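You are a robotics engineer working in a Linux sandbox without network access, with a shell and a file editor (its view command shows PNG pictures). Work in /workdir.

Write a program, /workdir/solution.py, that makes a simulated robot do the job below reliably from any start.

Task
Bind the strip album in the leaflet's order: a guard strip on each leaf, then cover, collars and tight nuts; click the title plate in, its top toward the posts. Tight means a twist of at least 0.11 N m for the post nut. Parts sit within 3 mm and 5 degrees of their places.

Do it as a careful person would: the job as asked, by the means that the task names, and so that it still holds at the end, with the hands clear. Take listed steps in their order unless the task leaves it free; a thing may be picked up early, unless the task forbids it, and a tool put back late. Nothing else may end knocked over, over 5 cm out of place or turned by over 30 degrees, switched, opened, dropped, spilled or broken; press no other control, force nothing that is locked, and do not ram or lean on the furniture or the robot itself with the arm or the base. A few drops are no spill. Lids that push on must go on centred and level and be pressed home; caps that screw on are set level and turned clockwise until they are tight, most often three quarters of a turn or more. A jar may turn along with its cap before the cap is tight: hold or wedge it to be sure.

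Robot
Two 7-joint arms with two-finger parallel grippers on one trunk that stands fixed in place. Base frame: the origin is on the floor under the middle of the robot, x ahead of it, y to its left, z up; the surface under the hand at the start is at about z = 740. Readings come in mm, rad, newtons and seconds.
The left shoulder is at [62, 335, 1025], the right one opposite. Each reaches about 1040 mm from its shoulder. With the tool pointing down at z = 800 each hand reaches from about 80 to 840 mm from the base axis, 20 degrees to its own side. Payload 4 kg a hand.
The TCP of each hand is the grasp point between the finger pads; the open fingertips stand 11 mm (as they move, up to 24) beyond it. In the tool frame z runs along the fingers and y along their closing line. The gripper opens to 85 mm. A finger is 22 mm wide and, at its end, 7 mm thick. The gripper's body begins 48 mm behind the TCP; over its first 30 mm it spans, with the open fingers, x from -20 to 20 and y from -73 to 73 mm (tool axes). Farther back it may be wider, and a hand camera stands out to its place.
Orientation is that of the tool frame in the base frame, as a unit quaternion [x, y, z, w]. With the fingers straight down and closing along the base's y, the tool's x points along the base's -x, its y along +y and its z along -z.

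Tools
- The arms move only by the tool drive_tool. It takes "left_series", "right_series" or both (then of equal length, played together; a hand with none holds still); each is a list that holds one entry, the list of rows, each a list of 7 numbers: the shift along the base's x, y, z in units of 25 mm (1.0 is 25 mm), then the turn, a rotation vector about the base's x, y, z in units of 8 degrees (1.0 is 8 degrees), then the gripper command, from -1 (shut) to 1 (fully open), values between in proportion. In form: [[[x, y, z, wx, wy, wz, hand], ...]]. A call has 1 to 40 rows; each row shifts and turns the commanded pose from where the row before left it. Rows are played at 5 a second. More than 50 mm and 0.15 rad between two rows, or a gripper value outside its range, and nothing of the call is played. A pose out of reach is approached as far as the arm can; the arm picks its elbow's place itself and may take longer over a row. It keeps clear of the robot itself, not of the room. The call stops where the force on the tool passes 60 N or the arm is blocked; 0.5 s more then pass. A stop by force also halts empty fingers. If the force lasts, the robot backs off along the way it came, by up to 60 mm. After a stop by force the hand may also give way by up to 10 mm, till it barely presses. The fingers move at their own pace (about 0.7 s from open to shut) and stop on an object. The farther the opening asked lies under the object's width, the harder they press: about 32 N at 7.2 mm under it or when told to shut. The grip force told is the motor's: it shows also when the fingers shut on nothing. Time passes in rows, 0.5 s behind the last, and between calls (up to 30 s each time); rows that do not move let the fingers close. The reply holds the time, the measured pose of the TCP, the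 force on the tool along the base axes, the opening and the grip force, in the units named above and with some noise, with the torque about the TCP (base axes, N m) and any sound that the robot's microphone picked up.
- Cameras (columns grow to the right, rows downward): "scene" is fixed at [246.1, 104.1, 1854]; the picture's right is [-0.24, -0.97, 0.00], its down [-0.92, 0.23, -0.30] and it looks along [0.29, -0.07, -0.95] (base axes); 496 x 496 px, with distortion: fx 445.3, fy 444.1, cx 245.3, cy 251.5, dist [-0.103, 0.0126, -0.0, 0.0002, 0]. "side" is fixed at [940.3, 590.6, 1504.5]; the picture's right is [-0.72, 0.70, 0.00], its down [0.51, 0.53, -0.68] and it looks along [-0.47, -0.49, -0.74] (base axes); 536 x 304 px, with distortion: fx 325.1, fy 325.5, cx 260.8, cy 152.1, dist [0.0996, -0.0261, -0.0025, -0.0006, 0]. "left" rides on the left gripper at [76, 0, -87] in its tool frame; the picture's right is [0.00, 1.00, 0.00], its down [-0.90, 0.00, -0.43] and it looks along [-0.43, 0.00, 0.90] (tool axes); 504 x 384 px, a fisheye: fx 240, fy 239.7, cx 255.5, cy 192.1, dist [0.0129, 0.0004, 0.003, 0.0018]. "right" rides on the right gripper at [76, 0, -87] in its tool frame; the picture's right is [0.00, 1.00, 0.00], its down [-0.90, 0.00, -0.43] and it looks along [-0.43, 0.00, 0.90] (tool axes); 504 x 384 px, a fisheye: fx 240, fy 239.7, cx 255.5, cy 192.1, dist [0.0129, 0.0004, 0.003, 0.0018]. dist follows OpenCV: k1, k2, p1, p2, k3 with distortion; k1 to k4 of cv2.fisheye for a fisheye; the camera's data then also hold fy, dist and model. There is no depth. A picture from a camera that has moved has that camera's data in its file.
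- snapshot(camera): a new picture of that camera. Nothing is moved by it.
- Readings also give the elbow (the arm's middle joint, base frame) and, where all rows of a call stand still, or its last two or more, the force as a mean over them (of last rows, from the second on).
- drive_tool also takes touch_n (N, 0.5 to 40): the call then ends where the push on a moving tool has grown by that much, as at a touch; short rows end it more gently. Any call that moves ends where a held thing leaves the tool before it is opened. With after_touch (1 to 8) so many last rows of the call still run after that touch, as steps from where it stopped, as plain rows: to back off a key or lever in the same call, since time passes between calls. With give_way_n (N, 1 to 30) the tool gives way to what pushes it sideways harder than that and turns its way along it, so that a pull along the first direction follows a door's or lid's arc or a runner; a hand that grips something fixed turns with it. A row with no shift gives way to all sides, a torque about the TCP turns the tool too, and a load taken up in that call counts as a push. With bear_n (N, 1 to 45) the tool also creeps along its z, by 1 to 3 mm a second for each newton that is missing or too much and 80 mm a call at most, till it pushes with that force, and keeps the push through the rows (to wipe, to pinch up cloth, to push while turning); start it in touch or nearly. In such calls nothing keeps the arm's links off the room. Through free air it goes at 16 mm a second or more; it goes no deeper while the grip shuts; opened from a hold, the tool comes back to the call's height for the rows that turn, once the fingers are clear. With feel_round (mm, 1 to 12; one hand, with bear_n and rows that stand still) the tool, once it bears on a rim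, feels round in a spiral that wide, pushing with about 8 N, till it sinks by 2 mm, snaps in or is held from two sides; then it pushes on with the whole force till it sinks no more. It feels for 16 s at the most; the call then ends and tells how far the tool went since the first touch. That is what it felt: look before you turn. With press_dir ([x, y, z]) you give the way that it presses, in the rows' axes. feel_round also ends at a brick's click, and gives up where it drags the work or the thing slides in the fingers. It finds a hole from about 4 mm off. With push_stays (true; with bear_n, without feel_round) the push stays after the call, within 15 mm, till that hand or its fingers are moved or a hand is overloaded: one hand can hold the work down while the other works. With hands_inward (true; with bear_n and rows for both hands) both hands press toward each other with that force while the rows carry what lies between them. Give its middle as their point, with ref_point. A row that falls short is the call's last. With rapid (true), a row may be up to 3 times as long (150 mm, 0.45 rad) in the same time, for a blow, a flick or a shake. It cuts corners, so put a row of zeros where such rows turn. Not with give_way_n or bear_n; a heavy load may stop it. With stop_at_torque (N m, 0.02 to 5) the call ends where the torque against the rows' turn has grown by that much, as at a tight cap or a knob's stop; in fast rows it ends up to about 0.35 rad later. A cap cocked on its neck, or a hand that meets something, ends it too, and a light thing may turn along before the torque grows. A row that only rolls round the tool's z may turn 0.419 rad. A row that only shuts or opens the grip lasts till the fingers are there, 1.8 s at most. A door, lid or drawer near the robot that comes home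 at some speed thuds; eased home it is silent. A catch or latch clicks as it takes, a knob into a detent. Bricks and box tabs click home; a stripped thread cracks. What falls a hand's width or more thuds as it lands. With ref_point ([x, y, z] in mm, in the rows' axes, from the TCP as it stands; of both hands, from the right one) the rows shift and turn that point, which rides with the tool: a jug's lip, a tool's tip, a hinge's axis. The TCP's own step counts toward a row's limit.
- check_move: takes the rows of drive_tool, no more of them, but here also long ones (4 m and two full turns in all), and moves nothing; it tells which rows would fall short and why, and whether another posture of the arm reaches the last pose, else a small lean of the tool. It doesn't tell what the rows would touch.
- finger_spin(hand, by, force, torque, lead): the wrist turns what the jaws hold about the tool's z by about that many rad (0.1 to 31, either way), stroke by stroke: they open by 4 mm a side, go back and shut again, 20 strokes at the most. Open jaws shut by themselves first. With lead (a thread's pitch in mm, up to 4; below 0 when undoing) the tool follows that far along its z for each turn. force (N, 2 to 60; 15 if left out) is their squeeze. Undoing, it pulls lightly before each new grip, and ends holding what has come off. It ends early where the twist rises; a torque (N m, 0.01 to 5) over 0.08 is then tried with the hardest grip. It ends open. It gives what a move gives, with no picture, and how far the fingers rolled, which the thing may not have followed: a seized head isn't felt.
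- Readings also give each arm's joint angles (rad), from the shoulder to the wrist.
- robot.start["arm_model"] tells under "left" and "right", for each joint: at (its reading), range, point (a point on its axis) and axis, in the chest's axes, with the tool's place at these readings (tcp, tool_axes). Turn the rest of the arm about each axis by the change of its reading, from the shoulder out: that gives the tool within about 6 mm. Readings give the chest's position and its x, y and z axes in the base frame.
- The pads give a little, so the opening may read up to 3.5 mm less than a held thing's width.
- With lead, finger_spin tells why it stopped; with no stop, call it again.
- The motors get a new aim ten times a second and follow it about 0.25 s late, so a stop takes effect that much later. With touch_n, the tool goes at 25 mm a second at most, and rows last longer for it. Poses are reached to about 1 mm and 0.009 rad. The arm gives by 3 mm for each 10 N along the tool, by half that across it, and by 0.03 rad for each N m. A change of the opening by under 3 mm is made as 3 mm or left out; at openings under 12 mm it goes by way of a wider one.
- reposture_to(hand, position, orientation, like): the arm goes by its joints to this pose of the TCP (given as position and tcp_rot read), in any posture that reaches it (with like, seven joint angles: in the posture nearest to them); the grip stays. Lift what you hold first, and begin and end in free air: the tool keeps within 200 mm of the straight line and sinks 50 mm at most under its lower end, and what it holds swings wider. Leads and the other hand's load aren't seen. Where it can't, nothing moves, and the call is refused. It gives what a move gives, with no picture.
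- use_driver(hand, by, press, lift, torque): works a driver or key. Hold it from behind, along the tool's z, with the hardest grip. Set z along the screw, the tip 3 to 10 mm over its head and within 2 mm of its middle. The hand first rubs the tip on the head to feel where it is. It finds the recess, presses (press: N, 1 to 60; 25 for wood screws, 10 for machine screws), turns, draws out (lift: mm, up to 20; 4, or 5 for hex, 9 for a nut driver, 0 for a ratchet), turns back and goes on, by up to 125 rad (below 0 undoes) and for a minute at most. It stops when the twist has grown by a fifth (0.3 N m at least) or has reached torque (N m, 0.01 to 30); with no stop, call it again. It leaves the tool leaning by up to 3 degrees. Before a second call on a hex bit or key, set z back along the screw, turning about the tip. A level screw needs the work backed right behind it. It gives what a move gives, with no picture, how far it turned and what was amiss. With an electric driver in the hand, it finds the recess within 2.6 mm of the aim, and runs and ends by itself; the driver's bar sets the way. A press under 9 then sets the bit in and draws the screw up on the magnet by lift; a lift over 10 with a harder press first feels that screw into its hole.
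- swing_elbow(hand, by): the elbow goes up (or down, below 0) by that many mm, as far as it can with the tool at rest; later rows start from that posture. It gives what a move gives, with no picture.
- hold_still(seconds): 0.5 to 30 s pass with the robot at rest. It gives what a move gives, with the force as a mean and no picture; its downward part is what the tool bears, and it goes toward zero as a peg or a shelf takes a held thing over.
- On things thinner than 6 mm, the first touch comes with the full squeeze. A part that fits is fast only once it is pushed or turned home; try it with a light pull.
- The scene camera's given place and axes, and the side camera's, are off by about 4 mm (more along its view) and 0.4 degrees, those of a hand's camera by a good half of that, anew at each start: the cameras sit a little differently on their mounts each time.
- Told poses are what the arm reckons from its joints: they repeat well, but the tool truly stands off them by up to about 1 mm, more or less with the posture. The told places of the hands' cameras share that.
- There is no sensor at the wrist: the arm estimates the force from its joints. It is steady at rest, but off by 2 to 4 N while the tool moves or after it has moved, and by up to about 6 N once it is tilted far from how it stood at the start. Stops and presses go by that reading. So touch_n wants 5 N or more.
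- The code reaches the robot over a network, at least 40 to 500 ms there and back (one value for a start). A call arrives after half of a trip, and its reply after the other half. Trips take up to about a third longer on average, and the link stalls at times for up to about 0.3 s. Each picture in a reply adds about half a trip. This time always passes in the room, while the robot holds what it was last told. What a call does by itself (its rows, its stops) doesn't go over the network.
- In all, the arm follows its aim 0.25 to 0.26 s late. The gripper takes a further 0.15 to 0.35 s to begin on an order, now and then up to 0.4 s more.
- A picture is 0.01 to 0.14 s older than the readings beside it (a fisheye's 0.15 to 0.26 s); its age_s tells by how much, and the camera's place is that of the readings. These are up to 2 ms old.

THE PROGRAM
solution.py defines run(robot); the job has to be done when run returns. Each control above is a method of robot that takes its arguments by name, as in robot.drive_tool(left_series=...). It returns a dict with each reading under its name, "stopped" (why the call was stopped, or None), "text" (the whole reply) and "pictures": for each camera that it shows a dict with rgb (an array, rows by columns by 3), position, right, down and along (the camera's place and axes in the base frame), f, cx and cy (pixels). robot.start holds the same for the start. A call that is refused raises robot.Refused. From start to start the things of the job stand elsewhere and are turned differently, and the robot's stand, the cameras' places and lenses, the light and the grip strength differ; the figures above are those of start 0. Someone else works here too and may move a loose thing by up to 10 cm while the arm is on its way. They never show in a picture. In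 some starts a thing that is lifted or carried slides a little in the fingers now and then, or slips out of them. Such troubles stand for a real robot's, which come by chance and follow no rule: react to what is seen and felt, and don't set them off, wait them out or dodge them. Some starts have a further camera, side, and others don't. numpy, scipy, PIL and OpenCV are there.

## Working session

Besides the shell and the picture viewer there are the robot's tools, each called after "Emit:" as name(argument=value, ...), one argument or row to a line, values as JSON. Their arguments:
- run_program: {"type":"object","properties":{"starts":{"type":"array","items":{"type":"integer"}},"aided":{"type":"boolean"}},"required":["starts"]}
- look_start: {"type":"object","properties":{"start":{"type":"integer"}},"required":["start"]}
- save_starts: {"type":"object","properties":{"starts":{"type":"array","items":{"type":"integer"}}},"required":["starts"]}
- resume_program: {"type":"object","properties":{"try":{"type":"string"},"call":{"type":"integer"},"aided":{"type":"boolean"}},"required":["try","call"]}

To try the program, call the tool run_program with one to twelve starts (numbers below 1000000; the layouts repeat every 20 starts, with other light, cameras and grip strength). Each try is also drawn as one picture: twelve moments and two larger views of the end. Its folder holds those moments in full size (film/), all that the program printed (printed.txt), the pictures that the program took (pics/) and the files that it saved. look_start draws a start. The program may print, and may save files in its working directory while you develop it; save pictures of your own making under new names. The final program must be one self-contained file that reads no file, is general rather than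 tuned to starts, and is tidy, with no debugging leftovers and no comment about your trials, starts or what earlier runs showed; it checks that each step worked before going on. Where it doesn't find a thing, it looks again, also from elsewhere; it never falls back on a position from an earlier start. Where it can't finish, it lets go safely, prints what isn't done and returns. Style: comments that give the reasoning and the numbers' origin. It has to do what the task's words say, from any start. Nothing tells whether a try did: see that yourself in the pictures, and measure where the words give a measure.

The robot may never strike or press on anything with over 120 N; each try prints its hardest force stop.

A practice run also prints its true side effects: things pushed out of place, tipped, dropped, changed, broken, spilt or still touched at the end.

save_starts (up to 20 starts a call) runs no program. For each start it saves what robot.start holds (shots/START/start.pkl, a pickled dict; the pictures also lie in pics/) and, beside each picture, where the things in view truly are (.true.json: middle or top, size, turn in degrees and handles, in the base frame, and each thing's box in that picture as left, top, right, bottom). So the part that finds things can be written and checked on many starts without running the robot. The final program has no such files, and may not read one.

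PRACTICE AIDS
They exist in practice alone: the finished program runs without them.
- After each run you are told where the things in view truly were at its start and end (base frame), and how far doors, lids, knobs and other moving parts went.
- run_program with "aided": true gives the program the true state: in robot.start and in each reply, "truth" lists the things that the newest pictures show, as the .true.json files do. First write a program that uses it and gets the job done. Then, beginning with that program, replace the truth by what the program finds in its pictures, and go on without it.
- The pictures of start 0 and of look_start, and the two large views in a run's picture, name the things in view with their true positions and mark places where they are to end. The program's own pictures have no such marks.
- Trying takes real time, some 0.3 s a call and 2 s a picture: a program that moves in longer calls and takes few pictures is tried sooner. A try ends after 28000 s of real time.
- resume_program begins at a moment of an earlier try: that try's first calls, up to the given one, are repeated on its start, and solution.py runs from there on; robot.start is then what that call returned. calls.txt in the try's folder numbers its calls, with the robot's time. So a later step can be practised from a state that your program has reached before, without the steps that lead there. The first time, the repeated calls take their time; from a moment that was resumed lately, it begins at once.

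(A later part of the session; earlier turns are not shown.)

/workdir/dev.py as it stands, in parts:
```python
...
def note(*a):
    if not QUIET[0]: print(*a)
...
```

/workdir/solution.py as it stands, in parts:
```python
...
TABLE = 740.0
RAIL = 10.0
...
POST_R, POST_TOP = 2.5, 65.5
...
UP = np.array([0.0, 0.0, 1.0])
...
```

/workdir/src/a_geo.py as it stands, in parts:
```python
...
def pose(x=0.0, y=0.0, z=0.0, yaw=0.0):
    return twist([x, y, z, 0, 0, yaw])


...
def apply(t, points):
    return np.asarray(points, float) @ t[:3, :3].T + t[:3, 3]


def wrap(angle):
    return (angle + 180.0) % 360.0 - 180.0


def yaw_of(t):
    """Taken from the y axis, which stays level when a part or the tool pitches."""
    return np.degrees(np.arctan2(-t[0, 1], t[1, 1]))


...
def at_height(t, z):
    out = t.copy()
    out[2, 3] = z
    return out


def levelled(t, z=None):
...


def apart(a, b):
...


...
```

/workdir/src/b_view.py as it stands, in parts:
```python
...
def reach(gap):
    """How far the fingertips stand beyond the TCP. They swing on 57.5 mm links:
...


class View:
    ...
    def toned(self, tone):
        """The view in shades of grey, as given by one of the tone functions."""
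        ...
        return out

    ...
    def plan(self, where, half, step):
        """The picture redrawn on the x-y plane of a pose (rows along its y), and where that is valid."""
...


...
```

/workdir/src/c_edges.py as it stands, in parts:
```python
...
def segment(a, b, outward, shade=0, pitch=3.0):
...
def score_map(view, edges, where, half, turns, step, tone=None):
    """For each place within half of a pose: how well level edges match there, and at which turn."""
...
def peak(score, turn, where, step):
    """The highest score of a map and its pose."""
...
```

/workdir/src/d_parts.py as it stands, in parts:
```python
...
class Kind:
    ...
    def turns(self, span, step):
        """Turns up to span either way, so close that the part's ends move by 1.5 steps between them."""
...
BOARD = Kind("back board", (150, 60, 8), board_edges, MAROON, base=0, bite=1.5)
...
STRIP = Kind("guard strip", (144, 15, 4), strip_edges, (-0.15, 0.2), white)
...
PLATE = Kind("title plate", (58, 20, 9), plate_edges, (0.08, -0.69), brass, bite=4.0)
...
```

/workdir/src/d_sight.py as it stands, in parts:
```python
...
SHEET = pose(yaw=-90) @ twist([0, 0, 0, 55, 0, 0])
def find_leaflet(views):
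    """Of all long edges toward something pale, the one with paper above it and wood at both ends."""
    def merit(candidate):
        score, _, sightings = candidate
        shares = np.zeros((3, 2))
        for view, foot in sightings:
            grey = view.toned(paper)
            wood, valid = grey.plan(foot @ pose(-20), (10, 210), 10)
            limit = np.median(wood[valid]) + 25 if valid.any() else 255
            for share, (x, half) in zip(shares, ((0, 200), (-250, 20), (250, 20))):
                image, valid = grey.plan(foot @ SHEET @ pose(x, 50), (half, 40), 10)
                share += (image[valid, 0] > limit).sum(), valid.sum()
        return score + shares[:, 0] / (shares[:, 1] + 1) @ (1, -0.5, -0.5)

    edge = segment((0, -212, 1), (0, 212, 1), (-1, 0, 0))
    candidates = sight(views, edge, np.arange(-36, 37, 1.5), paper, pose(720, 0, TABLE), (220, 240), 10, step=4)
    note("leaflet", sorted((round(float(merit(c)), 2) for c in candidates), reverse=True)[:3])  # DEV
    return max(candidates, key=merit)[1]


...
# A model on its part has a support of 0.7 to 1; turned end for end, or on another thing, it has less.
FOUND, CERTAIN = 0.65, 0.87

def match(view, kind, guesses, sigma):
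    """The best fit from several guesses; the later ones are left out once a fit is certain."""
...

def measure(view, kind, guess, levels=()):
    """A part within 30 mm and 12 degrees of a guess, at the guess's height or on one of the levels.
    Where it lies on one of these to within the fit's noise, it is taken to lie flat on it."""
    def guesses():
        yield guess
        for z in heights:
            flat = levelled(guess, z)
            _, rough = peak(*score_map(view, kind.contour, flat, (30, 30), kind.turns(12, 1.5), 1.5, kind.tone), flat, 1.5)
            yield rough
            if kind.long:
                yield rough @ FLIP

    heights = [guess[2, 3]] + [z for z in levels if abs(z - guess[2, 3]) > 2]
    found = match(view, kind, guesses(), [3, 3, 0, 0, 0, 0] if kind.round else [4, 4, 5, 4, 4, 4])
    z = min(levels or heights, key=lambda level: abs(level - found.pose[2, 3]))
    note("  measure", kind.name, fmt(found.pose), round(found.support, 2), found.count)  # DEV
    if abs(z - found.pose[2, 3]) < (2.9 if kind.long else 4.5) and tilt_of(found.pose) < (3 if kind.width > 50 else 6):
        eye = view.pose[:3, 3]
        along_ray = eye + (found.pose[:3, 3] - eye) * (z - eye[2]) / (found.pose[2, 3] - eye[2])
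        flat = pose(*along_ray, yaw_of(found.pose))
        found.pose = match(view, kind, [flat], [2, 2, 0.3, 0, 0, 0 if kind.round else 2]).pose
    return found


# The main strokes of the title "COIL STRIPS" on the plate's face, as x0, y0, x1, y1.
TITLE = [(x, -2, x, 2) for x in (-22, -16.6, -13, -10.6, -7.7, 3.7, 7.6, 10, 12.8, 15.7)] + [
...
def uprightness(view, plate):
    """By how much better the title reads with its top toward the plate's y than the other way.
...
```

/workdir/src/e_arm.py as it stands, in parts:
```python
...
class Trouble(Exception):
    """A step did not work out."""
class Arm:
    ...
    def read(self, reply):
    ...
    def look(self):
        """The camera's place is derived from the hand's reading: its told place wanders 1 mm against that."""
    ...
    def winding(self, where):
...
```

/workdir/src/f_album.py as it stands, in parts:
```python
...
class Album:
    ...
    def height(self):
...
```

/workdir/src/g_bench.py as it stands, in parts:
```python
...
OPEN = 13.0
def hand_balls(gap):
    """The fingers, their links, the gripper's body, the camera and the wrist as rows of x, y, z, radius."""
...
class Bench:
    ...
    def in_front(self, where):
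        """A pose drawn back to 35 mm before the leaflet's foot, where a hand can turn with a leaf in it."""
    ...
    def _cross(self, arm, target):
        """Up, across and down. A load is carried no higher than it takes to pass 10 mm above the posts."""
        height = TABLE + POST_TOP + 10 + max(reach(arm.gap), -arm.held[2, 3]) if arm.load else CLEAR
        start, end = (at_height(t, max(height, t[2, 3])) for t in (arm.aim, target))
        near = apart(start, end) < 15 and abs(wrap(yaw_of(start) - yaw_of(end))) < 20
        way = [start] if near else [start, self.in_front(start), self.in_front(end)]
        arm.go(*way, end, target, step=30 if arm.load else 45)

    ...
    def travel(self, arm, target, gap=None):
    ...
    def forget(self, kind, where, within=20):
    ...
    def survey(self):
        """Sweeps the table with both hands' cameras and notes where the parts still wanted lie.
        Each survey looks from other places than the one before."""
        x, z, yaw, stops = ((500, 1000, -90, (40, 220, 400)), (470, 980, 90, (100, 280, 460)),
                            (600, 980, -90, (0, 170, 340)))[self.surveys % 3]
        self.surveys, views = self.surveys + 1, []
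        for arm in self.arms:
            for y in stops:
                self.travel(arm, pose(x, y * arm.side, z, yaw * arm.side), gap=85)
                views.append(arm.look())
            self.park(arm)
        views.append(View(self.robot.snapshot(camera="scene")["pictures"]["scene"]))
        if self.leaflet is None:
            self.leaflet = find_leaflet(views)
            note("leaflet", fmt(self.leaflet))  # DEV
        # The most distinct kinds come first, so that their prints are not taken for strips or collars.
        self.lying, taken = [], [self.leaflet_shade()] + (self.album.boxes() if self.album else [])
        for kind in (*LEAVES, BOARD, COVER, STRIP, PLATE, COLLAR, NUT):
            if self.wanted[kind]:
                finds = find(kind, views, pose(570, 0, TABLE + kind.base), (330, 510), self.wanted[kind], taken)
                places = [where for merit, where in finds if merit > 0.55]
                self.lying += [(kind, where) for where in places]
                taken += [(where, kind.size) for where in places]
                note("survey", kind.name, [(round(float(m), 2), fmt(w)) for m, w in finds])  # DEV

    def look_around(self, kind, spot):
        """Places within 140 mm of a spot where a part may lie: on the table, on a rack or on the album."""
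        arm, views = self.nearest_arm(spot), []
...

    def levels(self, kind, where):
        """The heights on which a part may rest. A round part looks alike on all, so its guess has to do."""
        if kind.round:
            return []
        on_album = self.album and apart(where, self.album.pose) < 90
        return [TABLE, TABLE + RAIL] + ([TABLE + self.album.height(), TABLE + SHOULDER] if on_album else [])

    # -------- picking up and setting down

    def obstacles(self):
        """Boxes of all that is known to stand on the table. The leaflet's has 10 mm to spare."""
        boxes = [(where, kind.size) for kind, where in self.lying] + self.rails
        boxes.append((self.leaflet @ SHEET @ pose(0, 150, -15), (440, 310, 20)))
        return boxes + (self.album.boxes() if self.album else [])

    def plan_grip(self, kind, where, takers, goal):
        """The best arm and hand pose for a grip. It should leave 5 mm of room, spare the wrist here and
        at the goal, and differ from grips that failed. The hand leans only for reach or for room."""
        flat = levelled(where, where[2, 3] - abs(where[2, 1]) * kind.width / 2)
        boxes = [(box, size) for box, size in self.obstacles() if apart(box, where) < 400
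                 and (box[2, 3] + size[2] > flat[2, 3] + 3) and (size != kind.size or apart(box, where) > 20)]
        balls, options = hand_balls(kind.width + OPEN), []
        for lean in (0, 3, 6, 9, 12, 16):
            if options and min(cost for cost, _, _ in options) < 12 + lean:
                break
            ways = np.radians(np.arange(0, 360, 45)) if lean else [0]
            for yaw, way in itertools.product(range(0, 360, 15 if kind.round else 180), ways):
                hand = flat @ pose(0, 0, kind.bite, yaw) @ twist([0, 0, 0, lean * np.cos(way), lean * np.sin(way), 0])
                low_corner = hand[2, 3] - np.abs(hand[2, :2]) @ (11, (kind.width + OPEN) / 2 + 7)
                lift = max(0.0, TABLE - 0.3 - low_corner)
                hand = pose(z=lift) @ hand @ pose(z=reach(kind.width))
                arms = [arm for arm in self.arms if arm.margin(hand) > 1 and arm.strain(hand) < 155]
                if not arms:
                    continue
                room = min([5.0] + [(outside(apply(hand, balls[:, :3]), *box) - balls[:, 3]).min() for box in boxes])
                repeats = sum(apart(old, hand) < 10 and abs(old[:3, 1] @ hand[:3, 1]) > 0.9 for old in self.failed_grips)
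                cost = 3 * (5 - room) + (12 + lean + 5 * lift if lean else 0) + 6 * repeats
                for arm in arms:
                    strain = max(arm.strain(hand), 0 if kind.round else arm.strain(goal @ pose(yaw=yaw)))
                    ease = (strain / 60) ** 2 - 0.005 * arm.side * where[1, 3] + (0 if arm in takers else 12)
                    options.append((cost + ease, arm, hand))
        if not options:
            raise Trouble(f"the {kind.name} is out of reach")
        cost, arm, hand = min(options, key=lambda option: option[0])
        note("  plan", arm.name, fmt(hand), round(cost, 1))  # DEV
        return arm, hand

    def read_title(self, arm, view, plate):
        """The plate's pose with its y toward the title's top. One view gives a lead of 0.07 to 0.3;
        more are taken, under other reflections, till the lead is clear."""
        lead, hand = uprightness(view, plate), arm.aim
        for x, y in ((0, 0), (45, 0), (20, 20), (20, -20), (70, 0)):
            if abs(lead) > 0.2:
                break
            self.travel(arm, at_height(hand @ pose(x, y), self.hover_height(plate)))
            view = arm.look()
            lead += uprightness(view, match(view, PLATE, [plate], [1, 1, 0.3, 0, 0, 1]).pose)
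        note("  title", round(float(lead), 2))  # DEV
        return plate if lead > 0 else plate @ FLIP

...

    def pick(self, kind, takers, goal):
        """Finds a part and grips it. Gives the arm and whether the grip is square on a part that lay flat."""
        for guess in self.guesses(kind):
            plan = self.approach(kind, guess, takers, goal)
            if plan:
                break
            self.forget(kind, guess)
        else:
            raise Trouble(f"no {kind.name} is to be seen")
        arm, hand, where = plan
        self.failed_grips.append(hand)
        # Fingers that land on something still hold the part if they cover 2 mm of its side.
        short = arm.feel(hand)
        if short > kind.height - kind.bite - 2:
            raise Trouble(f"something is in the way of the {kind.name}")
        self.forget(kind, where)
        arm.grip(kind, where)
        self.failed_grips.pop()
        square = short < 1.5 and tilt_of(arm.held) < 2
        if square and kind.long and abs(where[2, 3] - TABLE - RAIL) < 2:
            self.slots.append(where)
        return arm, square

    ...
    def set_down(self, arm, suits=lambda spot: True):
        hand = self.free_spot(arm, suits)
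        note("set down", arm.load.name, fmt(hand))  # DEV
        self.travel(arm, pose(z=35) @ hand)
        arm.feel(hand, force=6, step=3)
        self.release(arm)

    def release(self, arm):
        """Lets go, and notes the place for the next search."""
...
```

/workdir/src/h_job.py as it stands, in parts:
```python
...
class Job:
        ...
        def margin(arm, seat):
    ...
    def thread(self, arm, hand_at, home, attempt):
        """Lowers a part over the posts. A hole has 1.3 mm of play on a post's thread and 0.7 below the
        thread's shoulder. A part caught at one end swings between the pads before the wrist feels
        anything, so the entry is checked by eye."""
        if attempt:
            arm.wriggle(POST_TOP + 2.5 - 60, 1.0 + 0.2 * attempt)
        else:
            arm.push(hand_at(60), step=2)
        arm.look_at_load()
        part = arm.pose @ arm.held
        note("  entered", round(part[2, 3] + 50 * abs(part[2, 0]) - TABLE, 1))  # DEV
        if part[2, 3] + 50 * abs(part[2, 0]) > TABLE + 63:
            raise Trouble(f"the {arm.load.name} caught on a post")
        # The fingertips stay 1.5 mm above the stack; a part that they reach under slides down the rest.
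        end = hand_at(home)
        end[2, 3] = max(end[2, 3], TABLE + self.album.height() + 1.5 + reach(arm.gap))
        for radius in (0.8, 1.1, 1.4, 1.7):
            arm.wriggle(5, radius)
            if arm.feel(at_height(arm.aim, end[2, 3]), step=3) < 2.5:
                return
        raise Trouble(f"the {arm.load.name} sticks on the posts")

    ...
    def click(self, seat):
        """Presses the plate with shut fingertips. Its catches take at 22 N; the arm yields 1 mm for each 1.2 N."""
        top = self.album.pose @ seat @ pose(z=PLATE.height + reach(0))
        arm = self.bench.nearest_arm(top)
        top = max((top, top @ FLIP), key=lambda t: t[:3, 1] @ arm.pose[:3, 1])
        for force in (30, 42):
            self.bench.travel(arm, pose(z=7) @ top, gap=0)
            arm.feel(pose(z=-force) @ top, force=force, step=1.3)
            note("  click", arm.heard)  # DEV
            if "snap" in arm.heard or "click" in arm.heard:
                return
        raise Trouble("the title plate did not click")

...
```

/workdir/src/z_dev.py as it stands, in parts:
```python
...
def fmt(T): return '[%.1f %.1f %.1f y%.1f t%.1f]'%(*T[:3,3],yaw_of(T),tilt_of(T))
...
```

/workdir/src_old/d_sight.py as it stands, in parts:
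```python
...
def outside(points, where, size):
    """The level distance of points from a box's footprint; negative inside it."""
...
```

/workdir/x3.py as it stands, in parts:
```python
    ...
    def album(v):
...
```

```bash
cd /workdir && python - <<'E'
import re
p='src/d_sight.py'; s=open(p).read()
a=s.index('    def merit(candidate):'); b=s.index('    edge = segment((0, -212')
s=s[:a]+'''    def merit(candidate):
        score, foot, _ = candidate
        paleness = [[0.0] for _ in patches]
        for grey in greys:
            tones = [image[valid, 0] for image, valid in (grey.plan(foot @ at, half, 8) for at, half in patches)]
            if len(tones[0]):
                for pool, tone in zip(paleness, tones):
                    pool.extend(tone - np.median(tones[0]))
        _, face, left, right = map(np.median, paleness)
        return score + np.tanh((face - max(0, left) / 2 - max(0, right) / 2) / 40)

    greys = [view.toned(paper) for view in views]
    patches = ((pose(-18), (8, 200)), (SHEET @ pose(0, 170), (190, 90)), (pose(12, 245), (12, 20)), (pose(12, -245), (12, 20)))
'''+s[b:]
a=s.index('def measure('); b=s.index('# The main strokes')
s=s[:a]+'''def on_level(view, kind, where, z):
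    """Where a part would have to lie on another level to show at the same place in a view."""
    eye, middle = view.pose[:3, 3], apply(where, kind.height / 2 * UP)
    x, y, _ = eye + (middle - eye) * (z + kind.height / 2 - eye[2]) / (middle[2] - eye[2])
    return pose(x, y, z, yaw_of(where))


def measure(view, kind, guess, levels=()):
    """A part within 30 mm and 12 degrees of a guess, at the guess's height or on one of the levels.
    Only a long part's size tells its height and tilt; where these are within their noise of a
    level, it is taken to lie flat there."""
    def guesses():
        yield guess
        for z in heights:
            flat = levelled(guess, z)
            _, rough = peak(*score_map(view, kind.contour, flat, (30, 30), kind.turns(12, 1.5), 1.5, kind.tone), flat, 1.5)
            yield rough
            if kind.long:
                yield rough @ FLIP

    heights = [guess[2, 3]] + [z for z in levels if abs(z - guess[2, 3]) > 2]
    in_plane = [3, 3, 0.3, 0, 0, 0 if kind.round else 3]
    found = match(view, kind, guesses(), [4, 4, 5, 4, 4, 4] if kind.long else in_plane)
    note("  measure", kind.name, fmt(found.pose), round(found.support, 2), found.count)  # DEV
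    z = min(levels or heights, key=lambda level: abs(level - found.pose[2, 3]))
    if kind.long and abs(z - found.pose[2, 3]) < 2.9 and np.abs(found.pose[2, :2] * kind.size[:2]).max() < 6:
        found.pose = match(view, kind, [on_level(view, kind, found.pose, z)], in_plane).pose
    return found


'''+s[b:]
s=s.replace("FOUND, CERTAIN = 0.65, 0.87","FOUND, CERTAIN = 0.68, 0.87")
open(p,'w').write(s)

p='src/g_bench.py'; s=open(p).read()
a=s.index('    def levels('); b=s.index('    # -------- picking up')
s=s[:a]+'''    def levels(self, where):
        """The heights on which a part may rest at a place."""
        on_album = self.album and outside(where[:3, 3], self.album.pose, BOARD.size[:2]) < 20
        return [TABLE, TABLE + RAIL] + ([TABLE + self.album.height(), TABLE + SHOULDER] if on_album else [])

'''+s[b:]
a=s.index('    def read_title('); b=s.index('    def pick(')
s=s[:a]+'''    def title_lead(self, arm, plate):
        """How surely the title's top is toward the plate's y. It reads best from low down, with the
        camera above it: that gives a lead of 0.2 to 0.3. Further views bring other reflections."""
        near_album = apart(plate, self.album.pose) < 220
        tips = TABLE + (POST_TOP + 8 if near_album else RAIL + PLATE.height + 4)
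        above = min((plate, plate @ FLIP), key=lambda t: abs(arm.winding(t) - arm.wrist))
        lead = 0.0
        for offset in ((50, 0), (25, 0), (40, 20), (40, -20)):
            arm.go(levelled(above @ pose(*offset), tips + reach(arm.gap)))
            view = arm.look()
            lead += uprightness(view, match(view, PLATE, [plate], [2, 1, 0.3, 0, 0, 1]).pose)
            note("  title", round(float(lead), 2))  # DEV
            if abs(lead) > 0.17:
                break
        return lead

    def approach(self, kind, guess, takers, goal):
        """Brings a hand above a part, looking from aside and then from close above. The two looks agree
        only on the right level and if the part lies still. Gives the arm, its pose for the grip and
        the part's pose, or None if the part is not there."""
        def look_from(place, near):
            self.travel(arm, place, gap=kind.width + OPEN)
            view = arm.look()
            found = measure(view, kind, near, self.levels(near))
            self.forget(kind, near)
            if found.support < FOUND:
                return view, None
            self.forget(kind, found.pose)
            self.lying.insert(0, (kind, found.pose))
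            return view, found.pose

        for _ in range(3):
            arm, hand = self.plan_grip(kind, guess, takers, goal)
            aside, first = look_from(self.in_front(at_height(hand @ pose(35), max(CLEAR, hand[2, 3] + 50))), guess)
            if first is None:
                return None
            arm, hand = self.plan_grip(kind, first, takers, goal)
            above, guess = look_from(pose(z=42) @ hand, first)
            if guess is None:
                return None
            if not kind.long:
                first, guess = min(((on_level(aside, kind, first, z), on_level(above, kind, guess, z))
                                    for z in self.levels(guess)), key=lambda pair: apart(*pair))
            note("  agree", fmt(guess), round(apart(first, guess), 1))  # DEV
            if apart(first, guess) < 2 and (kind is STRIP or kind.round or first[:3, 0] @ guess[:3, 0] > 0.99):
                if kind is PLATE and self.title_lead(arm, guess) < 0:
                    guess = guess @ FLIP
                return (*self.plan_grip(kind, guess, takers, goal), guess)
        return None

'''+s[b:]
s=s.replace('''        self.failed_grips.append(hand)
''','''        self.failed_grips.append(hand)
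        self.travel(arm, pose(z=22) @ hand, gap=kind.width + OPEN)
''')
s=s.replace('''        near = apart(start, end) < 15 and abs(wrap(yaw_of(start) - yaw_of(end))) < 20
        way = [start] if near else [start, self.in_front(start), self.in_front(end)]
        arm.go(*way, end, target, step=30 if arm.load else 45)''','''        near = apart(start, end) < 8 and abs(wrap(yaw_of(start) - yaw_of(end))) < 8
        way = [] if near else [start, self.in_front(start), self.in_front(end), end]
        arm.go(*way, target, step=30 if arm.load else 45)''')
s=s.replace('''                    options.append((cost + ease, arm, hand))''','''                    there = apart(arm.pose, hand) < 45 and arm.pose[:3, 1] @ hand[:3, 1] > 0.99
                    options.append((cost + ease - there, arm, hand))''')
open(p,'w').write(s)

p='src/h_job.py'; s=open(p).read()
s=s.replace('''        top = max((top, top @ FLIP)''','''        if self.bench.title_lead(arm, self.album.pose @ seat) < -0.17:
            raise Trouble("the title is upside down")
        top = max((top, top @ FLIP)''')
open(p,'w').write(s)
E
python t19.py | grep -v -E "^  (left|right)"; sed -n 1,75p src/g_bench.py
```

```text
leaflet [1.58, 1.53, 1.38]
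0 [732.00 -8.00 740.00 yaw 4.50 tilt 0.00]
leaflet [1.71, 1.68, 1.52]
1 [748.00 -44.00 740.00 yaw 3.00 tilt 0.00]
leaflet [1.68, 1.5, 1.33]
2 [756.00 -20.00 740.00 yaw -10.50 tilt 0.00]
leaflet [1.83, 1.73, 1.56]
3 [596.00 20.00 740.00 yaw -4.50 tilt 0.00]
leaflet [1.82, 1.79, 1.4]
4 [712.00 0.00 740.00 yaw 13.50 tilt 0.00]
leaflet [1.89, 1.66, 1.65]
5 [636.00 8.00 740.00 yaw -9.00 tilt 0.00]
leaflet [1.5, 1.5, 1.25]
6 [804.00 64.00 740.00 yaw -13.50 tilt 0.00]
leaflet [1.93, 1.75, 1.56]
7 [672.00 -20.00 740.00 yaw 13.50 tilt 0.00]
leaflet [1.85, 1.78, 1.69]
8 [768.00 -4.00 740.00 yaw 3.00 tilt 0.00]
leaflet [1.94, 1.81, 1.66]
9 [688.00 144.00 740.00 yaw 7.50 tilt 0.00]
leaflet [1.62, 1.44, 0.84]
15 [812.00 12.00 740.00 yaw -3.00 tilt 0.00]


# ---------------------------------------------------------------- the table and the loose parts

# The fingers open by this much more than a part's width; the parts on a rack lie 30 mm apart.
OPEN = 13.0


def hand_balls(gap):
    """The fingers, their links, the gripper's body, the camera and the wrist as rows of x, y, z, radius."""
    tip, y = reach(gap), gap / 2
    finger = [(x, y + 3.5, 4 - tip, 4) for x in (-7.5, 0, 7.5)] + [(x, y + 5, 18 - tip, 6) for x in (-6, 6)]
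    finger = np.array(finger + [(0, y + 8, 32 - tip, 12), (0, y + 24, 52 - tip, 18), (0, 53, 66, 22)])
    return np.vstack([finger, finger * (1, -1, 1, 1), [(-80, 0, 95, 28), (0, 0, 100, 42), (0, 0, 160, 48), (0, 0, 230, 55)]])


class Bench:
    """Knows where the loose parts lie and what stands in the way, and moves the arms among them."""

    def __init__(self, robot, wanted):
        self.robot, self.wanted = robot, Counter(wanted)
        self.arms = [Arm(robot, "right"), Arm(robot, "left")]
        self.leaflet = self.album = None
        self.lying, self.rails, self.slots = [], [], []
        self.surveys, self.failed_grips = 0, []

    # -------- getting about

    def in_front(self, where):
        """A pose drawn back to 35 mm before the leaflet's foot, where a hand can turn with a leaf in it."""
        if self.leaflet is None:
            return where
        depth = max(0.0, apply(inv(self.leaflet), where[:3, 3])[0] + 35)
        return pose(*-depth * self.leaflet[:3, 0]) @ where

    def _cross(self, arm, target):
        """Up, across and down. A load is carried no higher than it takes to pass 10 mm above the posts."""
        height = TABLE + POST_TOP + 10 + max(reach(arm.gap), -arm.held[2, 3]) if arm.load else CLEAR
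        start, end = (at_height(t, max(height, t[2, 3])) for t in (arm.aim, target))
        near = apart(start, end) < 8 and abs(wrap(yaw_of(start) - yaw_of(end))) < 8
        way = [] if near else [start, self.in_front(start), self.in_front(end), end]
        arm.go(*way, target, step=30 if arm.load else 45)

    def park(self, arm):
        """Beside the trunk, out of the other arm's way and of the fixed camera's view."""
        place = pose(300, 520 * arm.side, 950, 180)
        if apart(arm.pose, place) > 10:
            self._cross(arm, place)

    def travel(self, arm, target, gap=None):
        for other in self.arms:
            if other is not arm:
                self.park(other)
        if gap is not None and gap != arm.order:
            if arm.aim[2, 3] < CLEAR - 5:
                arm.go(at_height(arm.aim, CLEAR))
            arm.order = gap
        self._cross(arm, target)
        if gap is not None and abs(arm.gap - gap) > 3:
            arm.jaws(gap)

    def nearest_arm(self, where):
        """The arm that is at work already, if it reaches there."""
        above = levelled(where, CLEAR)
        return min(self.arms, key=lambda arm: apart(arm.pose, where) + 100 * max(0.0, -arm.margin(above)))

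    def view_of(self, where, height=CLEAR):
        """A look from above a pose, along it, with the fingers out of the picture's middle."""
        arm, above = self.nearest_arm(where), levelled(where, height)
        turns = [t for t in (above, above @ FLIP) if arm.strain(t) < 150]
        self.travel(arm, min(turns, key=lambda t: abs(arm.winding(t) - arm.wrist)), gap=85)
        return arm.look()

    # -------- searching
```

```bash
cd /workdir && python - <<'E'
p='src/g_bench.py'; s=open(p).read()
s=s.replace('''def hand_balls(gap):
    """The fingers, their links, the gripper's body, the camera and the wrist as rows of x, y, z, radius."""''','''def room_around(hand, gap, boxes):
    """The room between a hand and some boxes, up to 5 mm. The fingers, their links, the camera,
    the gripper's body and the wrist are taken as balls: x, y, z and radius."""''')
s=s.replace('''    return np.vstack([finger, finger * (1, -1, 1, 1), [(-80, 0, 95, 28), (0, 0, 100, 42), (0, 0, 160, 48), (0, 0, 230, 55)]])
''','''    balls = np.vstack([finger, finger * (1, -1, 1, 1), [(-80, 0, 95, 28), (0, 0, 100, 42), (0, 0, 160, 48), (0, 0, 230, 55)]])
    centres = apply(hand, balls[:, :3])
    return min([5.0] + [(outside(centres, *box) - balls[:, 3]).min() for box in boxes])
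''')
s=s.replace("        balls, options = hand_balls(kind.width + OPEN), []\n","        options = []\n")
s=s.replace("room = min([5.0] + [(outside(apply(hand, balls[:, :3]), *box) - balls[:, 3]).min() for box in boxes])","room = room_around(hand, kind.width + OPEN, boxes)")
s=s.replace('''        on_album = self.album and outside(where[:3, 3], self.album.pose, BOARD.size[:2]) < 20
        return [TABLE, TABLE + RAIL] + ([TABLE + self.album.height(), TABLE + SHOULDER] if on_album else [])
''','''        beside = outside(where[:3, 3], self.album.pose, BOARD.size[:2]) if self.album else np.inf
        return ([TABLE, TABLE + RAIL] if beside > 0 else []) + ([TABLE + self.album.height(), TABLE + SHOULDER] if beside < 20 else [])
''')
s=s.replace('''    def plan_grip(self''','''    def hover(self, hand, gap, least):
        """The lowest pose, at least so far above a grip, at which the hand is free."""
        boxes = [(box, size) for box, size in self.obstacles() if apart(box, hand) < 200]
        for z in np.arange(hand[2, 3] + least, CLEAR, 5):
            if room_around(at_height(hand, z), gap, boxes) > 2:
                return at_height(hand, z)
        return at_height(hand, max(CLEAR, hand[2, 3] + least))

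    def plan_grip(self''')
s=s.replace("look_from(pose(z=42) @ hand, first)","look_from(self.hover(hand, kind.width + OPEN, 42), first)")
s=s.replace("self.travel(arm, pose(z=22) @ hand, gap=kind.width + OPEN)","self.travel(arm, self.hover(hand, kind.width + OPEN, 22), gap=kind.width + OPEN)")
s=s.replace('''                self.release(arm)
                self.lying[0] = kind, levelled(self.lying[0][1], TABLE + kind.base)''','''                self.release(arm)
                lost = self.lying[0][1]
                self.lying[0] = kind, levelled(lost, min(self.levels(lost), key=lambda z: abs(z - TABLE - kind.base)))''')
s=s.replace('''                note("survey", kind.name, [(round(float(m), 2), fmt(w)) for m, w in finds])  # DEV
''','''                note("survey", kind.name, [(round(float(m), 2), fmt(w)) for m, w in finds])  # DEV
        # What is hard to reach is left till last, when there are emptied slots to set it down on.
        self.lying.sort(key=lambda part: all(arm.margin(levelled(part[1], TABLE + 30)) < 5 for arm in self.arms))
''')
open(p,'w').write(s)
p='src/h_job.py'; s=open(p).read()
s=s.replace("1.0 + 0.2 * attempt","min(1.8, 0.8 + 0.25 * attempt)")
open(p,'w').write(s)
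E
cat > build.sh <<'E'
#!/bin/bash
cd /workdir
if [ "$1" = final ]; then cat src/[a-y]_*.py | grep -v '# DEV$' > solution.py; else cat src/[a-y]_*.py src/z_dev.py > solution.py; fi
python -c "import ast;ast.parse(open('solution.py').read())" && wc -l solution.py
E
chmod +x build.sh; ./build.sh; python -m pyflakes solution.py 2>&1 | head; cat src/z_dev.py | tail -8
```

```text
1532 solution.py
python3.13: No module named pyflakes
    with open('dev.txt','a') as f: print(R.n,'%.0fs'%R.clock,*a,file=f)
def fmt(T): return '[%.1f %.1f %.1f y%.1f t%.1f]'%(*T[:3,3],yaw_of(T),tilt_of(T))
def six(T): return '['+' '.join('%.1f'%x for x in untwist(T))+']'
def extra(t): return ' | '.join(l for l in t.split('\n') if not l.startswith(('left','right','chest','clock')))
_run=run
def run(robot):
    global R
    R=_Rec(robot); _run(R)
```

```bash
cd /workdir && wc -l src/*; grep -n "^def \|^class \|^    def " solution.py | awk '{print $2,$3}' | cut -d'(' -f1 | sort | uniq -d
```

```text
   89 src/a_geo.py
  123 src/b_view.py
  168 src/c_edges.py
   84 src/d_parts.py
  157 src/d_sight.py
  169 src/e_arm.py
   45 src/f_album.py
  325 src/g_bench.py
  334 src/h_job.py
   38 src/z_dev.py
 1532 total
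def __init__
def guesses
run
```

Emit:
run_program(
  starts=[0],
  aided=true,
)

```text
start 0: the program ran to its end; ended at 1343 s after 502 calls; force stops 0; side effects: none; picture: runs/013_start0/film.png
truly, at the start (base frame, mm): album back board middle [584.0, -2.0, 773.0], turned -173.0 degrees; yellow album leaf middle [595.0, -171.0, 753.0], turned -75.0 degrees; guard strip middle [416.0, 369.0, 752.0], turned -90.0 degrees; blue album leaf middle [431.0, 165.0, 753.0], turned -97.0 degrees; guard strip middle [461.0, 368.0, 752.0], turned -90.0 degrees; red album leaf middle [511.0, -194.0, 753.0], turned -75.0 degrees; guard strip middle [506.0, 368.0, 752.0], turned -90.0 degrees; green album leaf middle [604.0, 143.0, 753.0], turned -97.0 degrees; guard strip middle [551.0, 368.0, 752.0], turned -90.0 degrees; orange album leaf middle [427.0, -216.0, 753.0], turned -75.0 degrees; guard strip middle [596.0, 368.0, 752.0], turned -90.0 degrees; purple album leaf middle [517.0, 154.0, 753.0], turned -97.0 degrees; guard strip middle [641.0, 367.0, 752.0], turned -90.0 degrees; album cover middle [483.0, -409.0, 753.0], turned -117.0 degrees; post collar middle [682.0, -136.0, 743.0], turned 67.0 degrees; post collar middle [674.0, 175.0, 743.0], turned -48.0 degrees
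truly, at the end (base frame, mm): album back board middle [575.0, -2.0, 773.0], turned -166.0 degrees; yellow album leaf middle [575.0, -2.0, 751.0], turned -166.0 degrees; guard strip middle [580.0, -21.0, 752.0], turned -166.0 degrees; blue album leaf middle [575.0, -2.0, 757.0], turned -166.0 degrees; guard strip middle [580.0, -21.0, 758.0], turned -166.0 degrees; red album leaf middle [575.0, -2.0, 763.0], turned -166.0 degrees; guard strip middle [580.0, -21.0, 764.0], turned -166.0 degrees; green album leaf middle [575.0, -2.0, 769.0], turned -166.0 degrees; guard strip middle [580.0, -21.0, 770.0], turned -167.0 degrees; orange album leaf middle [576.0, -2.0, 775.0], turned -166.0 degrees; guard strip middle [580.0, -21.0, 782.0], turned -166.0 degrees; purple album leaf middle [576.0, -2.0, 781.0], turned -166.0 degrees; guard strip middle [580.0, -21.0, 776.0], turned -166.0 degrees; album cover middle [575.0, -2.0, 788.0], turned -166.0 degrees; post collar middle [628.0, -9.0, 794.0], turned 141.0 degrees; post collar middle [532.0, -33.0, 794.0], turned 167.0 degrees
Once more: the nut has shifted in the fingers.
The album is bound, the title plate is clicked in and both nuts are tight.
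```

```bash
cd /workdir; ls runs/013_start0; f=runs/013_start0/dev.txt; grep -v mount $f | cut -c1-220 | sed -n 1,62p; echo ...; sed -n '/== title/,$p' $f | cut -c1-160
```

```text
calls.txt
dev.txt
film
film.png
log.pkl
pics
printed.txt
solution.py
16 45s leaflet [1.47, 1.36, 1.31]
16 45s leaflet [736.0 -28.0 740.0 y4.5 t0.0]
16 45s survey yellow leaf [(0.89, '[594.0 -172.0 750.0 y-76.5 t0.0]')]
16 45s survey blue leaf [(0.92, '[430.0 164.0 750.0 y81.0 t0.0]')]
16 45s survey red leaf [(0.87, '[514.0 -200.0 750.0 y-76.5 t0.0]')]
16 45s survey green leaf [(0.92, '[602.0 144.0 750.0 y81.0 t0.0]')]
16 45s survey orange leaf [(0.73, '[422.0 -220.0 750.0 y-76.5 t0.0]')]
16 45s survey purple leaf [(0.91, '[514.0 152.0 750.0 y81.0 t0.0]')]
16 45s survey back board [(0.91, '[590.0 -4.0 740.0 y9.0 t0.0]')]
16 45s survey cover [(0.89, '[486.0 -416.0 750.0 y63.0 t0.0]')]
16 45s survey guard strip [(0.94, '[415.0 367.5 750.0 y-90.0 t0.0]'), (0.94, '[460.0 367.5 750.0 y-90.0 t0.0]'), (0.94, '[505.0 367.5 750.0 y-90.0 t0.0]'), (0.93, '[550.0 367.5 750.0 y-90.0 t0.0]'), (0.93, '[642.5 365.0 
16 45s survey title plate [(0.91, '[412.5 -375.0 750.0 y62.3 t0.0]')]
16 45s survey collar [(0.94, '[675.0 175.0 740.0 y-0.0 t0.0]'), (0.92, '[680.0 -137.5 740.0 y-0.0 t0.0]')]
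16 45s survey nut [(0.87, '[462.5 -85.0 740.0 y-0.0 t0.0]'), (0.71, '[670.0 247.5 740.0 y-0.0 t0.0]')]
17 73s   astray right [ 1.5 -0.4 -0.3  0.1 -0.  -0.2]
19 74s   measure back board [588.5 2.7 741.4 y-172.9 t0.5] 0.87 272
19 74s   measure cover [588.2 2.7 743.7 y7.0 t3.2] 0.66 246
25 90s   measure back board [580.0 2.4 741.7 y-172.8 t0.6] 0.96 272
25 90s calibrate right [584.2 -1.6 740.0 y-172.9 t0.0] 0.88 [3.1 3.5 3.3 0.0 0.1 0.1]
27 102s   astray left [-0.8 -0.2 -1.6  0.4  0.1  0.4]
35 119s   measure back board [584.4 -1.4 742.7 y-172.9 t0.1] 0.94 272
35 119s calibrate left [584.0 -1.5 740.0 y-173.4 t0.0] 0.86 [-0.7 -1.5 2.2 -0.1 0.0 0.5]
35 119s == yellow leaf 0
35 119s   plan right [594.0 -172.0 766.5 y-76.5 t0.0] 1.2
38 130s   measure yellow leaf [595.8 -171.6 750.4 y-75.2 t0.7] 0.97 289
38 130s   plan right [595.8 -171.6 766.5 y-75.2 t0.0] 0.3
40 132s   measure yellow leaf [595.8 -170.9 750.7 y-75.2 t0.7] 0.92 285
40 132s   agree [595.8 -170.9 750.2 y-75.2 t0.0] 0.6
40 132s   plan right [595.8 -170.9 766.7 y-75.2 t0.0] 0.3
42 137s   feel right [-0.2 0.3 -0.1 -0.0 -0.2 -0.0] False
43 139s   grip right yellow leaf 56.1 [0.1 0.0 -16.4 0.0 0.0 0.0]
45 144s   load [0.3 0.3 -0.3 -0.8 0.3 -0.4] 0.9 56.1
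45 144s   measure back board [584.7 -2.1 740.0 y-173.4 t1.8] 0.95 179
45 144s   track [-0.8 0.6 -0.1 0.0 0.0 0.2] posts [0.1 -0.1 -0.1 0.0 0.0 -0.0] 0.97 187
47 148s   load [-0.2 -0.0 0.3 -0.4 0.1 -0.0] 0.93 56.1
50 152s   load [0.0 0.1 -0.0 0.0 0.0 0.0] 0.89 56.1
50 152s   entered 60.6
51 158s   wriggle [-0.2 0.0 1.6 0.1 -0.0 -0.1]
52 162s   feel right [0.2 -0.0 1.5 0.1 -0.0 -0.1] False
54 166s   astray right [ 0.1  0.1  2.2  0.1  0.1 -0.1]
57 169s   measure yellow leaf [584.4 -1.7 748.7 y-173.1 t1.0] 0.94 287
57 169s   track [0.4 -0.2 0.1 0.0 0.0 0.1] posts [-0.2 0.3 0.0 0.0 0.0 -0.3] 0.87 117
57 169s == guard strip 0
57 169s   plan left [415.0 367.5 771.0 y-90.0 t0.0] 0.2
60 180s   measure guard strip [415.9 368.2 748.8 y-91.0 t1.1] 1.0 150
60 180s   plan left [415.8 368.2 770.7 y-91.0 t0.0] -0.9
62 183s   measure guard strip [415.6 368.4 749.6 y-91.0 t0.1] 1.0 150
62 183s   agree [415.6 368.5 749.8 y-91.0 t0.0] 0.4
62 183s   plan left [415.6 368.5 770.8 y-91.0 t0.0] -0.9
64 187s   feel left [0.2 0.5 -0.1 -0.0 0.2 -0.1] False
65 189s   grip left guard strip 15.3 [-0.1 0.0 -20.9 0.0 0.0 0.0]
67 194s   load [-0.6 -0.2 0.6 0.1 0.7 -0.4] 0.98 15.0
67 194s   measure yellow leaf [583.1 -1.7 748.5 y-173.2 t1.7] 0.9 255
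67 194s   track [1.4 -0.1 0.1 0.0 0.0 0.0] posts [-0.3 0.0 0.0 0.0 0.0 -0.2] 0.99 171
69 197s   load [0.0 0.0 -0.0 -0.1 -0.0 -0.0] 0.99 15.0
72 201s   load [-0.0 0.0 0.1 0.1 0.1 -0.0] 0.99 15.0
72 201s   entered 59.8
73 207s   wriggle [-0.2 0.0 1.3 -0.1 -0.1 -0.1]
74 211s   feel left [-0.2 0.3 1.6 -0.1 -0.1 -0.1] False
78 216s   measure guard strip [585.7 -22.1 752.0 y-173.7 t1.6] 0.94 150
78 216s   track [0.3 0.2 -0.0 0.0 0.0 -0.1] posts [-0.4 -0.3 0.1 0.0 0.0 -0.2] 0.9 149
78 216s == blue leaf 0
...
312 734s == title plate 0
312 734s   plan right [412.5 -375.0 778.3 y62.3 t0.0] 1.6
314 741s   measure title plate [407.7 -370.0 750.0 y62.4 t0.0] 0.84 58
314 741s   plan right [407.7 -370.0 778.3 y62.4 t0.0] 0.6
316 744s   measure title plate [407.5 -369.3 750.0 y63.4 t0.0] 0.74 58
316 744s   agree [407.5 -369.3 750.0 y63.4 t0.0] 0.7
318 746s   title -0.29
318 746s   plan right [407.5 -369.3 778.3 y-116.6 t0.0] -0.5
320 756s   feel right [-0.4 -1.2 -0.3 0.3 -0.2 -0.2] False
321 759s   grip right title plate 20.1 [0.3 0.0 -28.0 0.0 0.0 0.0]
323 764s   load [0.8 0.1 -0.0 -0.0 0.3 -0.3] 0.97 20.1
323 764s   measure cover [579.2 -2.1 783.3 y-174.0 t0.8] 0.97 160
323 764s   track [0.5 0.6 -0.1 0.0 0.0 -0.1] posts [0.2 -0.2 -0.0 0.0 0.0 0.1] 0.79 19
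325 767s   load [-0.1 -0.1 0.1 0.0 0.2 0.0] 0.91 20.1
325 767s   measure cover [579.1 -2.2 783.4 y-173.8 t0.2] 1.0 130
325 767s   track [-0.1 0.1 -0.3 0.0 0.0 0.0] posts [0.2 -0.2 -0.0 0.0 0.0 0.1] 0.89 19
327 772s   feel right [-0.4 -1.1 10.7 -0.0 0.1 0.2] True
331 777s   measure cover [579.4 -1.5 784.1 y-173.8 t0.5] 0.99 186
331 777s   track [-0.3 -0.7 -0.1 0.0 0.0 0.0] posts [-0.0 -0.2 -0.0 0.0 0.0 0.0] 0.76 37
331 777s   rise title plate [-0.0 -0.1 0.8 0.0 0.0 -0.2] 0.78
333 780s   title 0.3
336 791s   feel right [-0.5 0.1 29.8 0.2 -0.0 -0.1] True
336 791s   click snap
352 827s survey collar [(0.93, '[670.0 175.0 740.0 y-0.0 t0.0]'), (0.9, '[680.0 -137.5 740.0 y-0.0 t0.0]')]
352 827s survey nut [(0.85, '[667.5 247.5 740.0 y-0.0 t0.0]'), (0.76, '[460.0 -87.5 740.0 y-0.0 t0.0]')]
352 827s == collar 0
352 827s   plan left [670.0 175.0 765.6 y180.0 t0.0] -0.8
354 833s   measure collar [673.6 174.9 740.0 y-0.0 t0.0] 1.0 48
354 833s   plan left [673.6 174.9 765.6 y180.0 t0.0] -1.8
356 836s   measure collar [673.8 175.3 740.0 y-0.0 t0.0] 0.94 48
356 836s   agree [673.8 175.3 740.0 y-0.0 t0.0] 0.5
356 836s   plan left [673.8 175.3 765.6 y180.0 t0.0] -1.8
358 841s   feel left [-0.1 0.3 0.4 0.0 -0.2 -0.1] False
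359 842s   grip left collar 17.7 [0.0 0.0 -26.0 0.0 0.0 0.0]
361 847s   load [0.0 -0.1 -0.0 0.0 -0.0 0.0] 0.92 17.7
361 847s   measure cover [579.7 -2.1 784.6 y-174.6 t1.0] 0.84 171
361 847s   track [0.0 0.4 -0.0 0.0 0.0 -0.9] posts [0.2 0.3 -0.0 0.0 0.0 0.2] 0.92 85
363 850s   load [-0.0 -0.0 0.0 -0.0 0.0 -0.0] 0.78 17.7
366 854s   load [0.0 0.0 -0.0 -0.0 0.0 -0.0] 0.81 17.7
366 854s   entered 59.7
367 860s   wriggle [-0.3 0.4 0.9 -0.2 0.2 0.0]
368 861s   feel left [0.3 0.1 1.1 -0.2 0.2 0.0] False
372 867s   measure cover [579.6 -1.6 784.2 y-174.8 t0.2] 0.99 155
372 867s   track [-0.5 -0.7 0.1 0.0 0.0 -0.3] posts [-0.3 0.3 -0.1 0.0 0.0 0.3] 0.85 75
372 867s   rise collar [0.8 0.0 -0.4 0.0 0.0 0.0] 0.9
372 867s == collar 0
372 867s   plan right [680.0 -137.5 765.6 y-165.0 t0.0] -0.7
375 878s   measure collar [681.7 -135.8 740.0 y-0.0 t0.0] 0.98 48
375 878s   plan right [681.7 -135.8 765.6 y-165.0 t0.0] -1.7
377 881s   measure collar [681.9 -135.9 740.0 y-0.0 t0.0] 0.92 48
377 881s   agree [681.9 -135.9 740.0 y-0.0 t0.0] 0.2
377 881s   plan right [681.9 -135.9 765.6 y-165.0 t0.0] -1.7
379 885s   feel right [-0.3 0.3 0.0 -0.0 -0.0 -0.2] False
380 887s   grip right collar 17.7 [0.3 0.0 -25.6 0.0 0.0 0.0]
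382 892s   load [0.0 0.1 -0.0 0.0 0.0 0.0] 1.0 17.7
382 892s   measure cover [580.1 -1.3 783.9 y-173.9 t0.5] 0.99 168
382 892s   track [-0.1 -0.5 -0.3 0.0 0.0 0.4] posts [0.6 -0.1 -0.1 0.0 0.0 0.4] 0.81 32
384 894s   load [-0.0 0.0 -0.0 -0.0 -0.0 0.0] 1.0 17.7
387 898s   load [-0.0 -0.0 0.0 0.0 0.0 0.0] 1.0 17.7
387 898s   entered 60.1
388 904s   wriggle [-0.1 -0.8 0.1 -0.0 -0.0 -0.1]
389 906s   feel right [-0.4 -0.5 1.2 -0.0 -0.0 -0.1] False
393 912s   measure cover [580.3 -1.5 783.1 y-174.1 t0.3] 0.94 156
393 912s   track [-0.7 0.0 -0.2 0.0 0.0 -0.5] posts [0.5 0.2 0.0 0.0 0.0 0.1] 0.92 71
393 912s   rise collar [0.3 -0.0 -0.8 0.0 0.0 0.0] 0.92
393 912s == nut 0
393 912s   plan left [667.5 247.5 765.8 y165.0 t0.0] -1.2
396 922s   measure nut [667.0 247.8 740.0 y-0.0 t0.0] 0.95 40
396 922s   plan left [667.0 247.8 765.8 y165.0 t0.0] -2.2
398 925s   measure nut [666.7 248.4 740.0 y-0.0 t0.0] 0.92 40
398 925s   agree [666.7 248.4 740.0 y-0.0 t0.0] 0.7
398 925s   plan left [666.7 248.4 765.8 y165.0 t0.0] -2.2
400 930s   feel left [-0.7 -0.2 -0.5 0.1 0.1 -0.2] False
401 932s   grip left nut 20.7 [0.7 0.0 -25.3 0.0 0.0 0.0]
403 936s   load [0.0 -0.1 -0.0 0.0 -0.0 0.0] 0.96 20.7
403 936s   measure cover [579.4 -2.0 784.0 y-174.5 t0.3] 0.99 137
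403 936s   track [0.6 0.4 -0.1 0.0 0.0 -0.6] posts [0.1 0.0 -0.0 0.0 0.0 0.1] 0.94 77
405 943s   load [-0.0 0.1 -0.0 0.0 -0.0 0.0] 0.62 20.7
405 943s TROUBLE the nut has shifted in the fingers
405 943s == nut 1
405 943s set down nut [532.6 -78.4 765.3 y-79.7 t0.0]
407 950s   feel left [0.3 -0.1 0.3 -0.1 -0.2 -0.1] False
408 952s   plan right [532.6 -79.6 766.1 y-109.8 t0.0] 0.1
411 963s   measure nut [532.9 -79.2 740.3 y-79.8 t0.3] 0.75 40
411 963s   plan right [532.9 -79.2 766.1 y-109.8 t0.0] -0.9
413 966s   measure nut [533.0 -79.7 740.3 y-79.8 t0.3] 0.82 40
413 966s   agree [532.9 -79.8 740.0 y-79.8 t0.0] 0.6
413 966s   plan right [532.9 -79.8 765.8 y-109.8 t0.0] -0.9
415 970s   feel right [-0.1 0.5 -0.3 -0.1 -0.1 0.2] False
416 973s   grip right nut 20.7 [0.0 0.0 -25.5 0.0 0.0 0.0]
418 976s   load [-0.0 0.1 -0.0 -0.0 -0.0 0.0] 1.0 20.7
418 976s   measure cover [580.3 -1.4 783.9 y-174.0 t0.2] 1.0 147
418 976s   track [-1.0 -0.5 -0.1 0.0 0.0 0.4] posts [0.1 0.6 0.0 0.0 0.0 -0.1] 0.96 28
420 980s   load [0.3 -0.0 0.0 0.0 -0.0 -0.0] 0.81 20.7
422 985s   feel right [-0.2 -0.1 9.5 0.1 -0.1 -0.0] True
423 990s   wriggle [0.2 0.0 2.9 0.0 0.0 -0.0]
429 1007s   measure cover [580.0 -4.0 785.1 y-173.8 t0.9] 0.81 161
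429 1007s   track [0.4 1.1 -0.0 0.0 0.0 -0.0] posts [0.0 -0.8 0.0 0.0 0.0 0.5] 0.94 63
429 1007s   rise nut [0.1 -0.0 4.5 0.0 0.0 0.0] 0.9
431 1019s   feel right [-0.4 0.8 -0.1 0.0 -0.0 0.1] False
452 1139s   spin 8.779 5 the twist at the wrist rose to the torque asked for [2.4 -1.1 23.3 -0.0 -0.6 7.3]
455 1146s   measure cover [576.3 0.8 784.1 y-168.7 t0.9] 0.97 143
455 1146s   track [3.2 -3.7 -0.2 0.0 0.0 4.5] posts [-0.1 -0.8 0.1 0.0 0.0 0.6] 0.97 64
455 1146s   rise nut [0.1 0.0 -0.1 0.0 0.0 0.0] 0.88
455 1146s == nut 0
455 1146s   plan right [460.0 -87.5 765.8 y-150.0 t0.0] -0.4
457 1152s   measure nut [464.6 -86.1 740.0 y-0.0 t0.0] 0.85 40
457 1152s   plan right [464.6 -86.1 765.8 y-150.0 t0.0] -1.4
459 1155s   measure nut [464.1 -86.0 740.0 y-0.0 t0.0] 0.95 40
459 1155s   agree [464.1 -86.0 740.0 y-0.0 t0.0] 0.5
459 1155s   plan right [464.1 -86.0 765.8 y-150.0 t0.0] -1.4
461 1160s   feel right [0.1 -0.2 0.4 -0.0 -0.0 -0.1] False
462 1162s   grip right nut 20.7 [-0.1 0.0 -26.2 0.0 0.0 0.0]
464 1166s   load [0.1 0.1 -0.0 -0.0 0.0 -0.0] 1.0 20.7
464 1166s   measure cover [576.1 1.5 783.9 y-168.8 t0.3] 1.0 134
464 1166s   track [0.0 0.2 -0.2 0.0 0.0 -0.3] posts [0.2 -0.2 -0.0 0.0 0.0 0.1] 0.79 14
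466 1170s   load [0.1 -0.0 0.0 0.0 -0.0 -0.0] 0.69 20.7
468 1176s   feel right [0.4 0.7 9.5 -0.1 -0.1 -0.0] True
469 1181s   wriggle [-0.1 -0.2 2.9 0.1 -0.1 -0.0]
475 1198s   measure cover [576.0 0.6 784.3 y-169.5 t0.8] 0.94 146
475 1198s   track [0.1 0.8 -0.1 0.0 0.0 -0.5] posts [0.0 -0.7 0.0 0.0 0.0 0.2] 1.0 49
475 1198s   rise nut [0.1 -0.0 4.4 0.0 0.0 0.0] 0.88
477 1210s   feel right [0.0 -0.1 0.3 0.1 0.0 -0.1] False
498 1330s   spin 8.622 5 the twist at the wrist rose to the torque asked for [0.0 0.5 21.6 0.1 -0.2 2.9]
501 1336s   measure cover [575.2 -2.6 784.4 y-166.7 t0.9] 0.88 154
501 1336s   track [1.4 3.6 -0.2 0.0 0.0 2.6] posts [0.0 -0.7 0.0 0.0 0.0 0.2] 1.0 49
501 1336s   rise nut [-0.1 0.0 0.7 0.0 0.0 -0.0] 0.85
```

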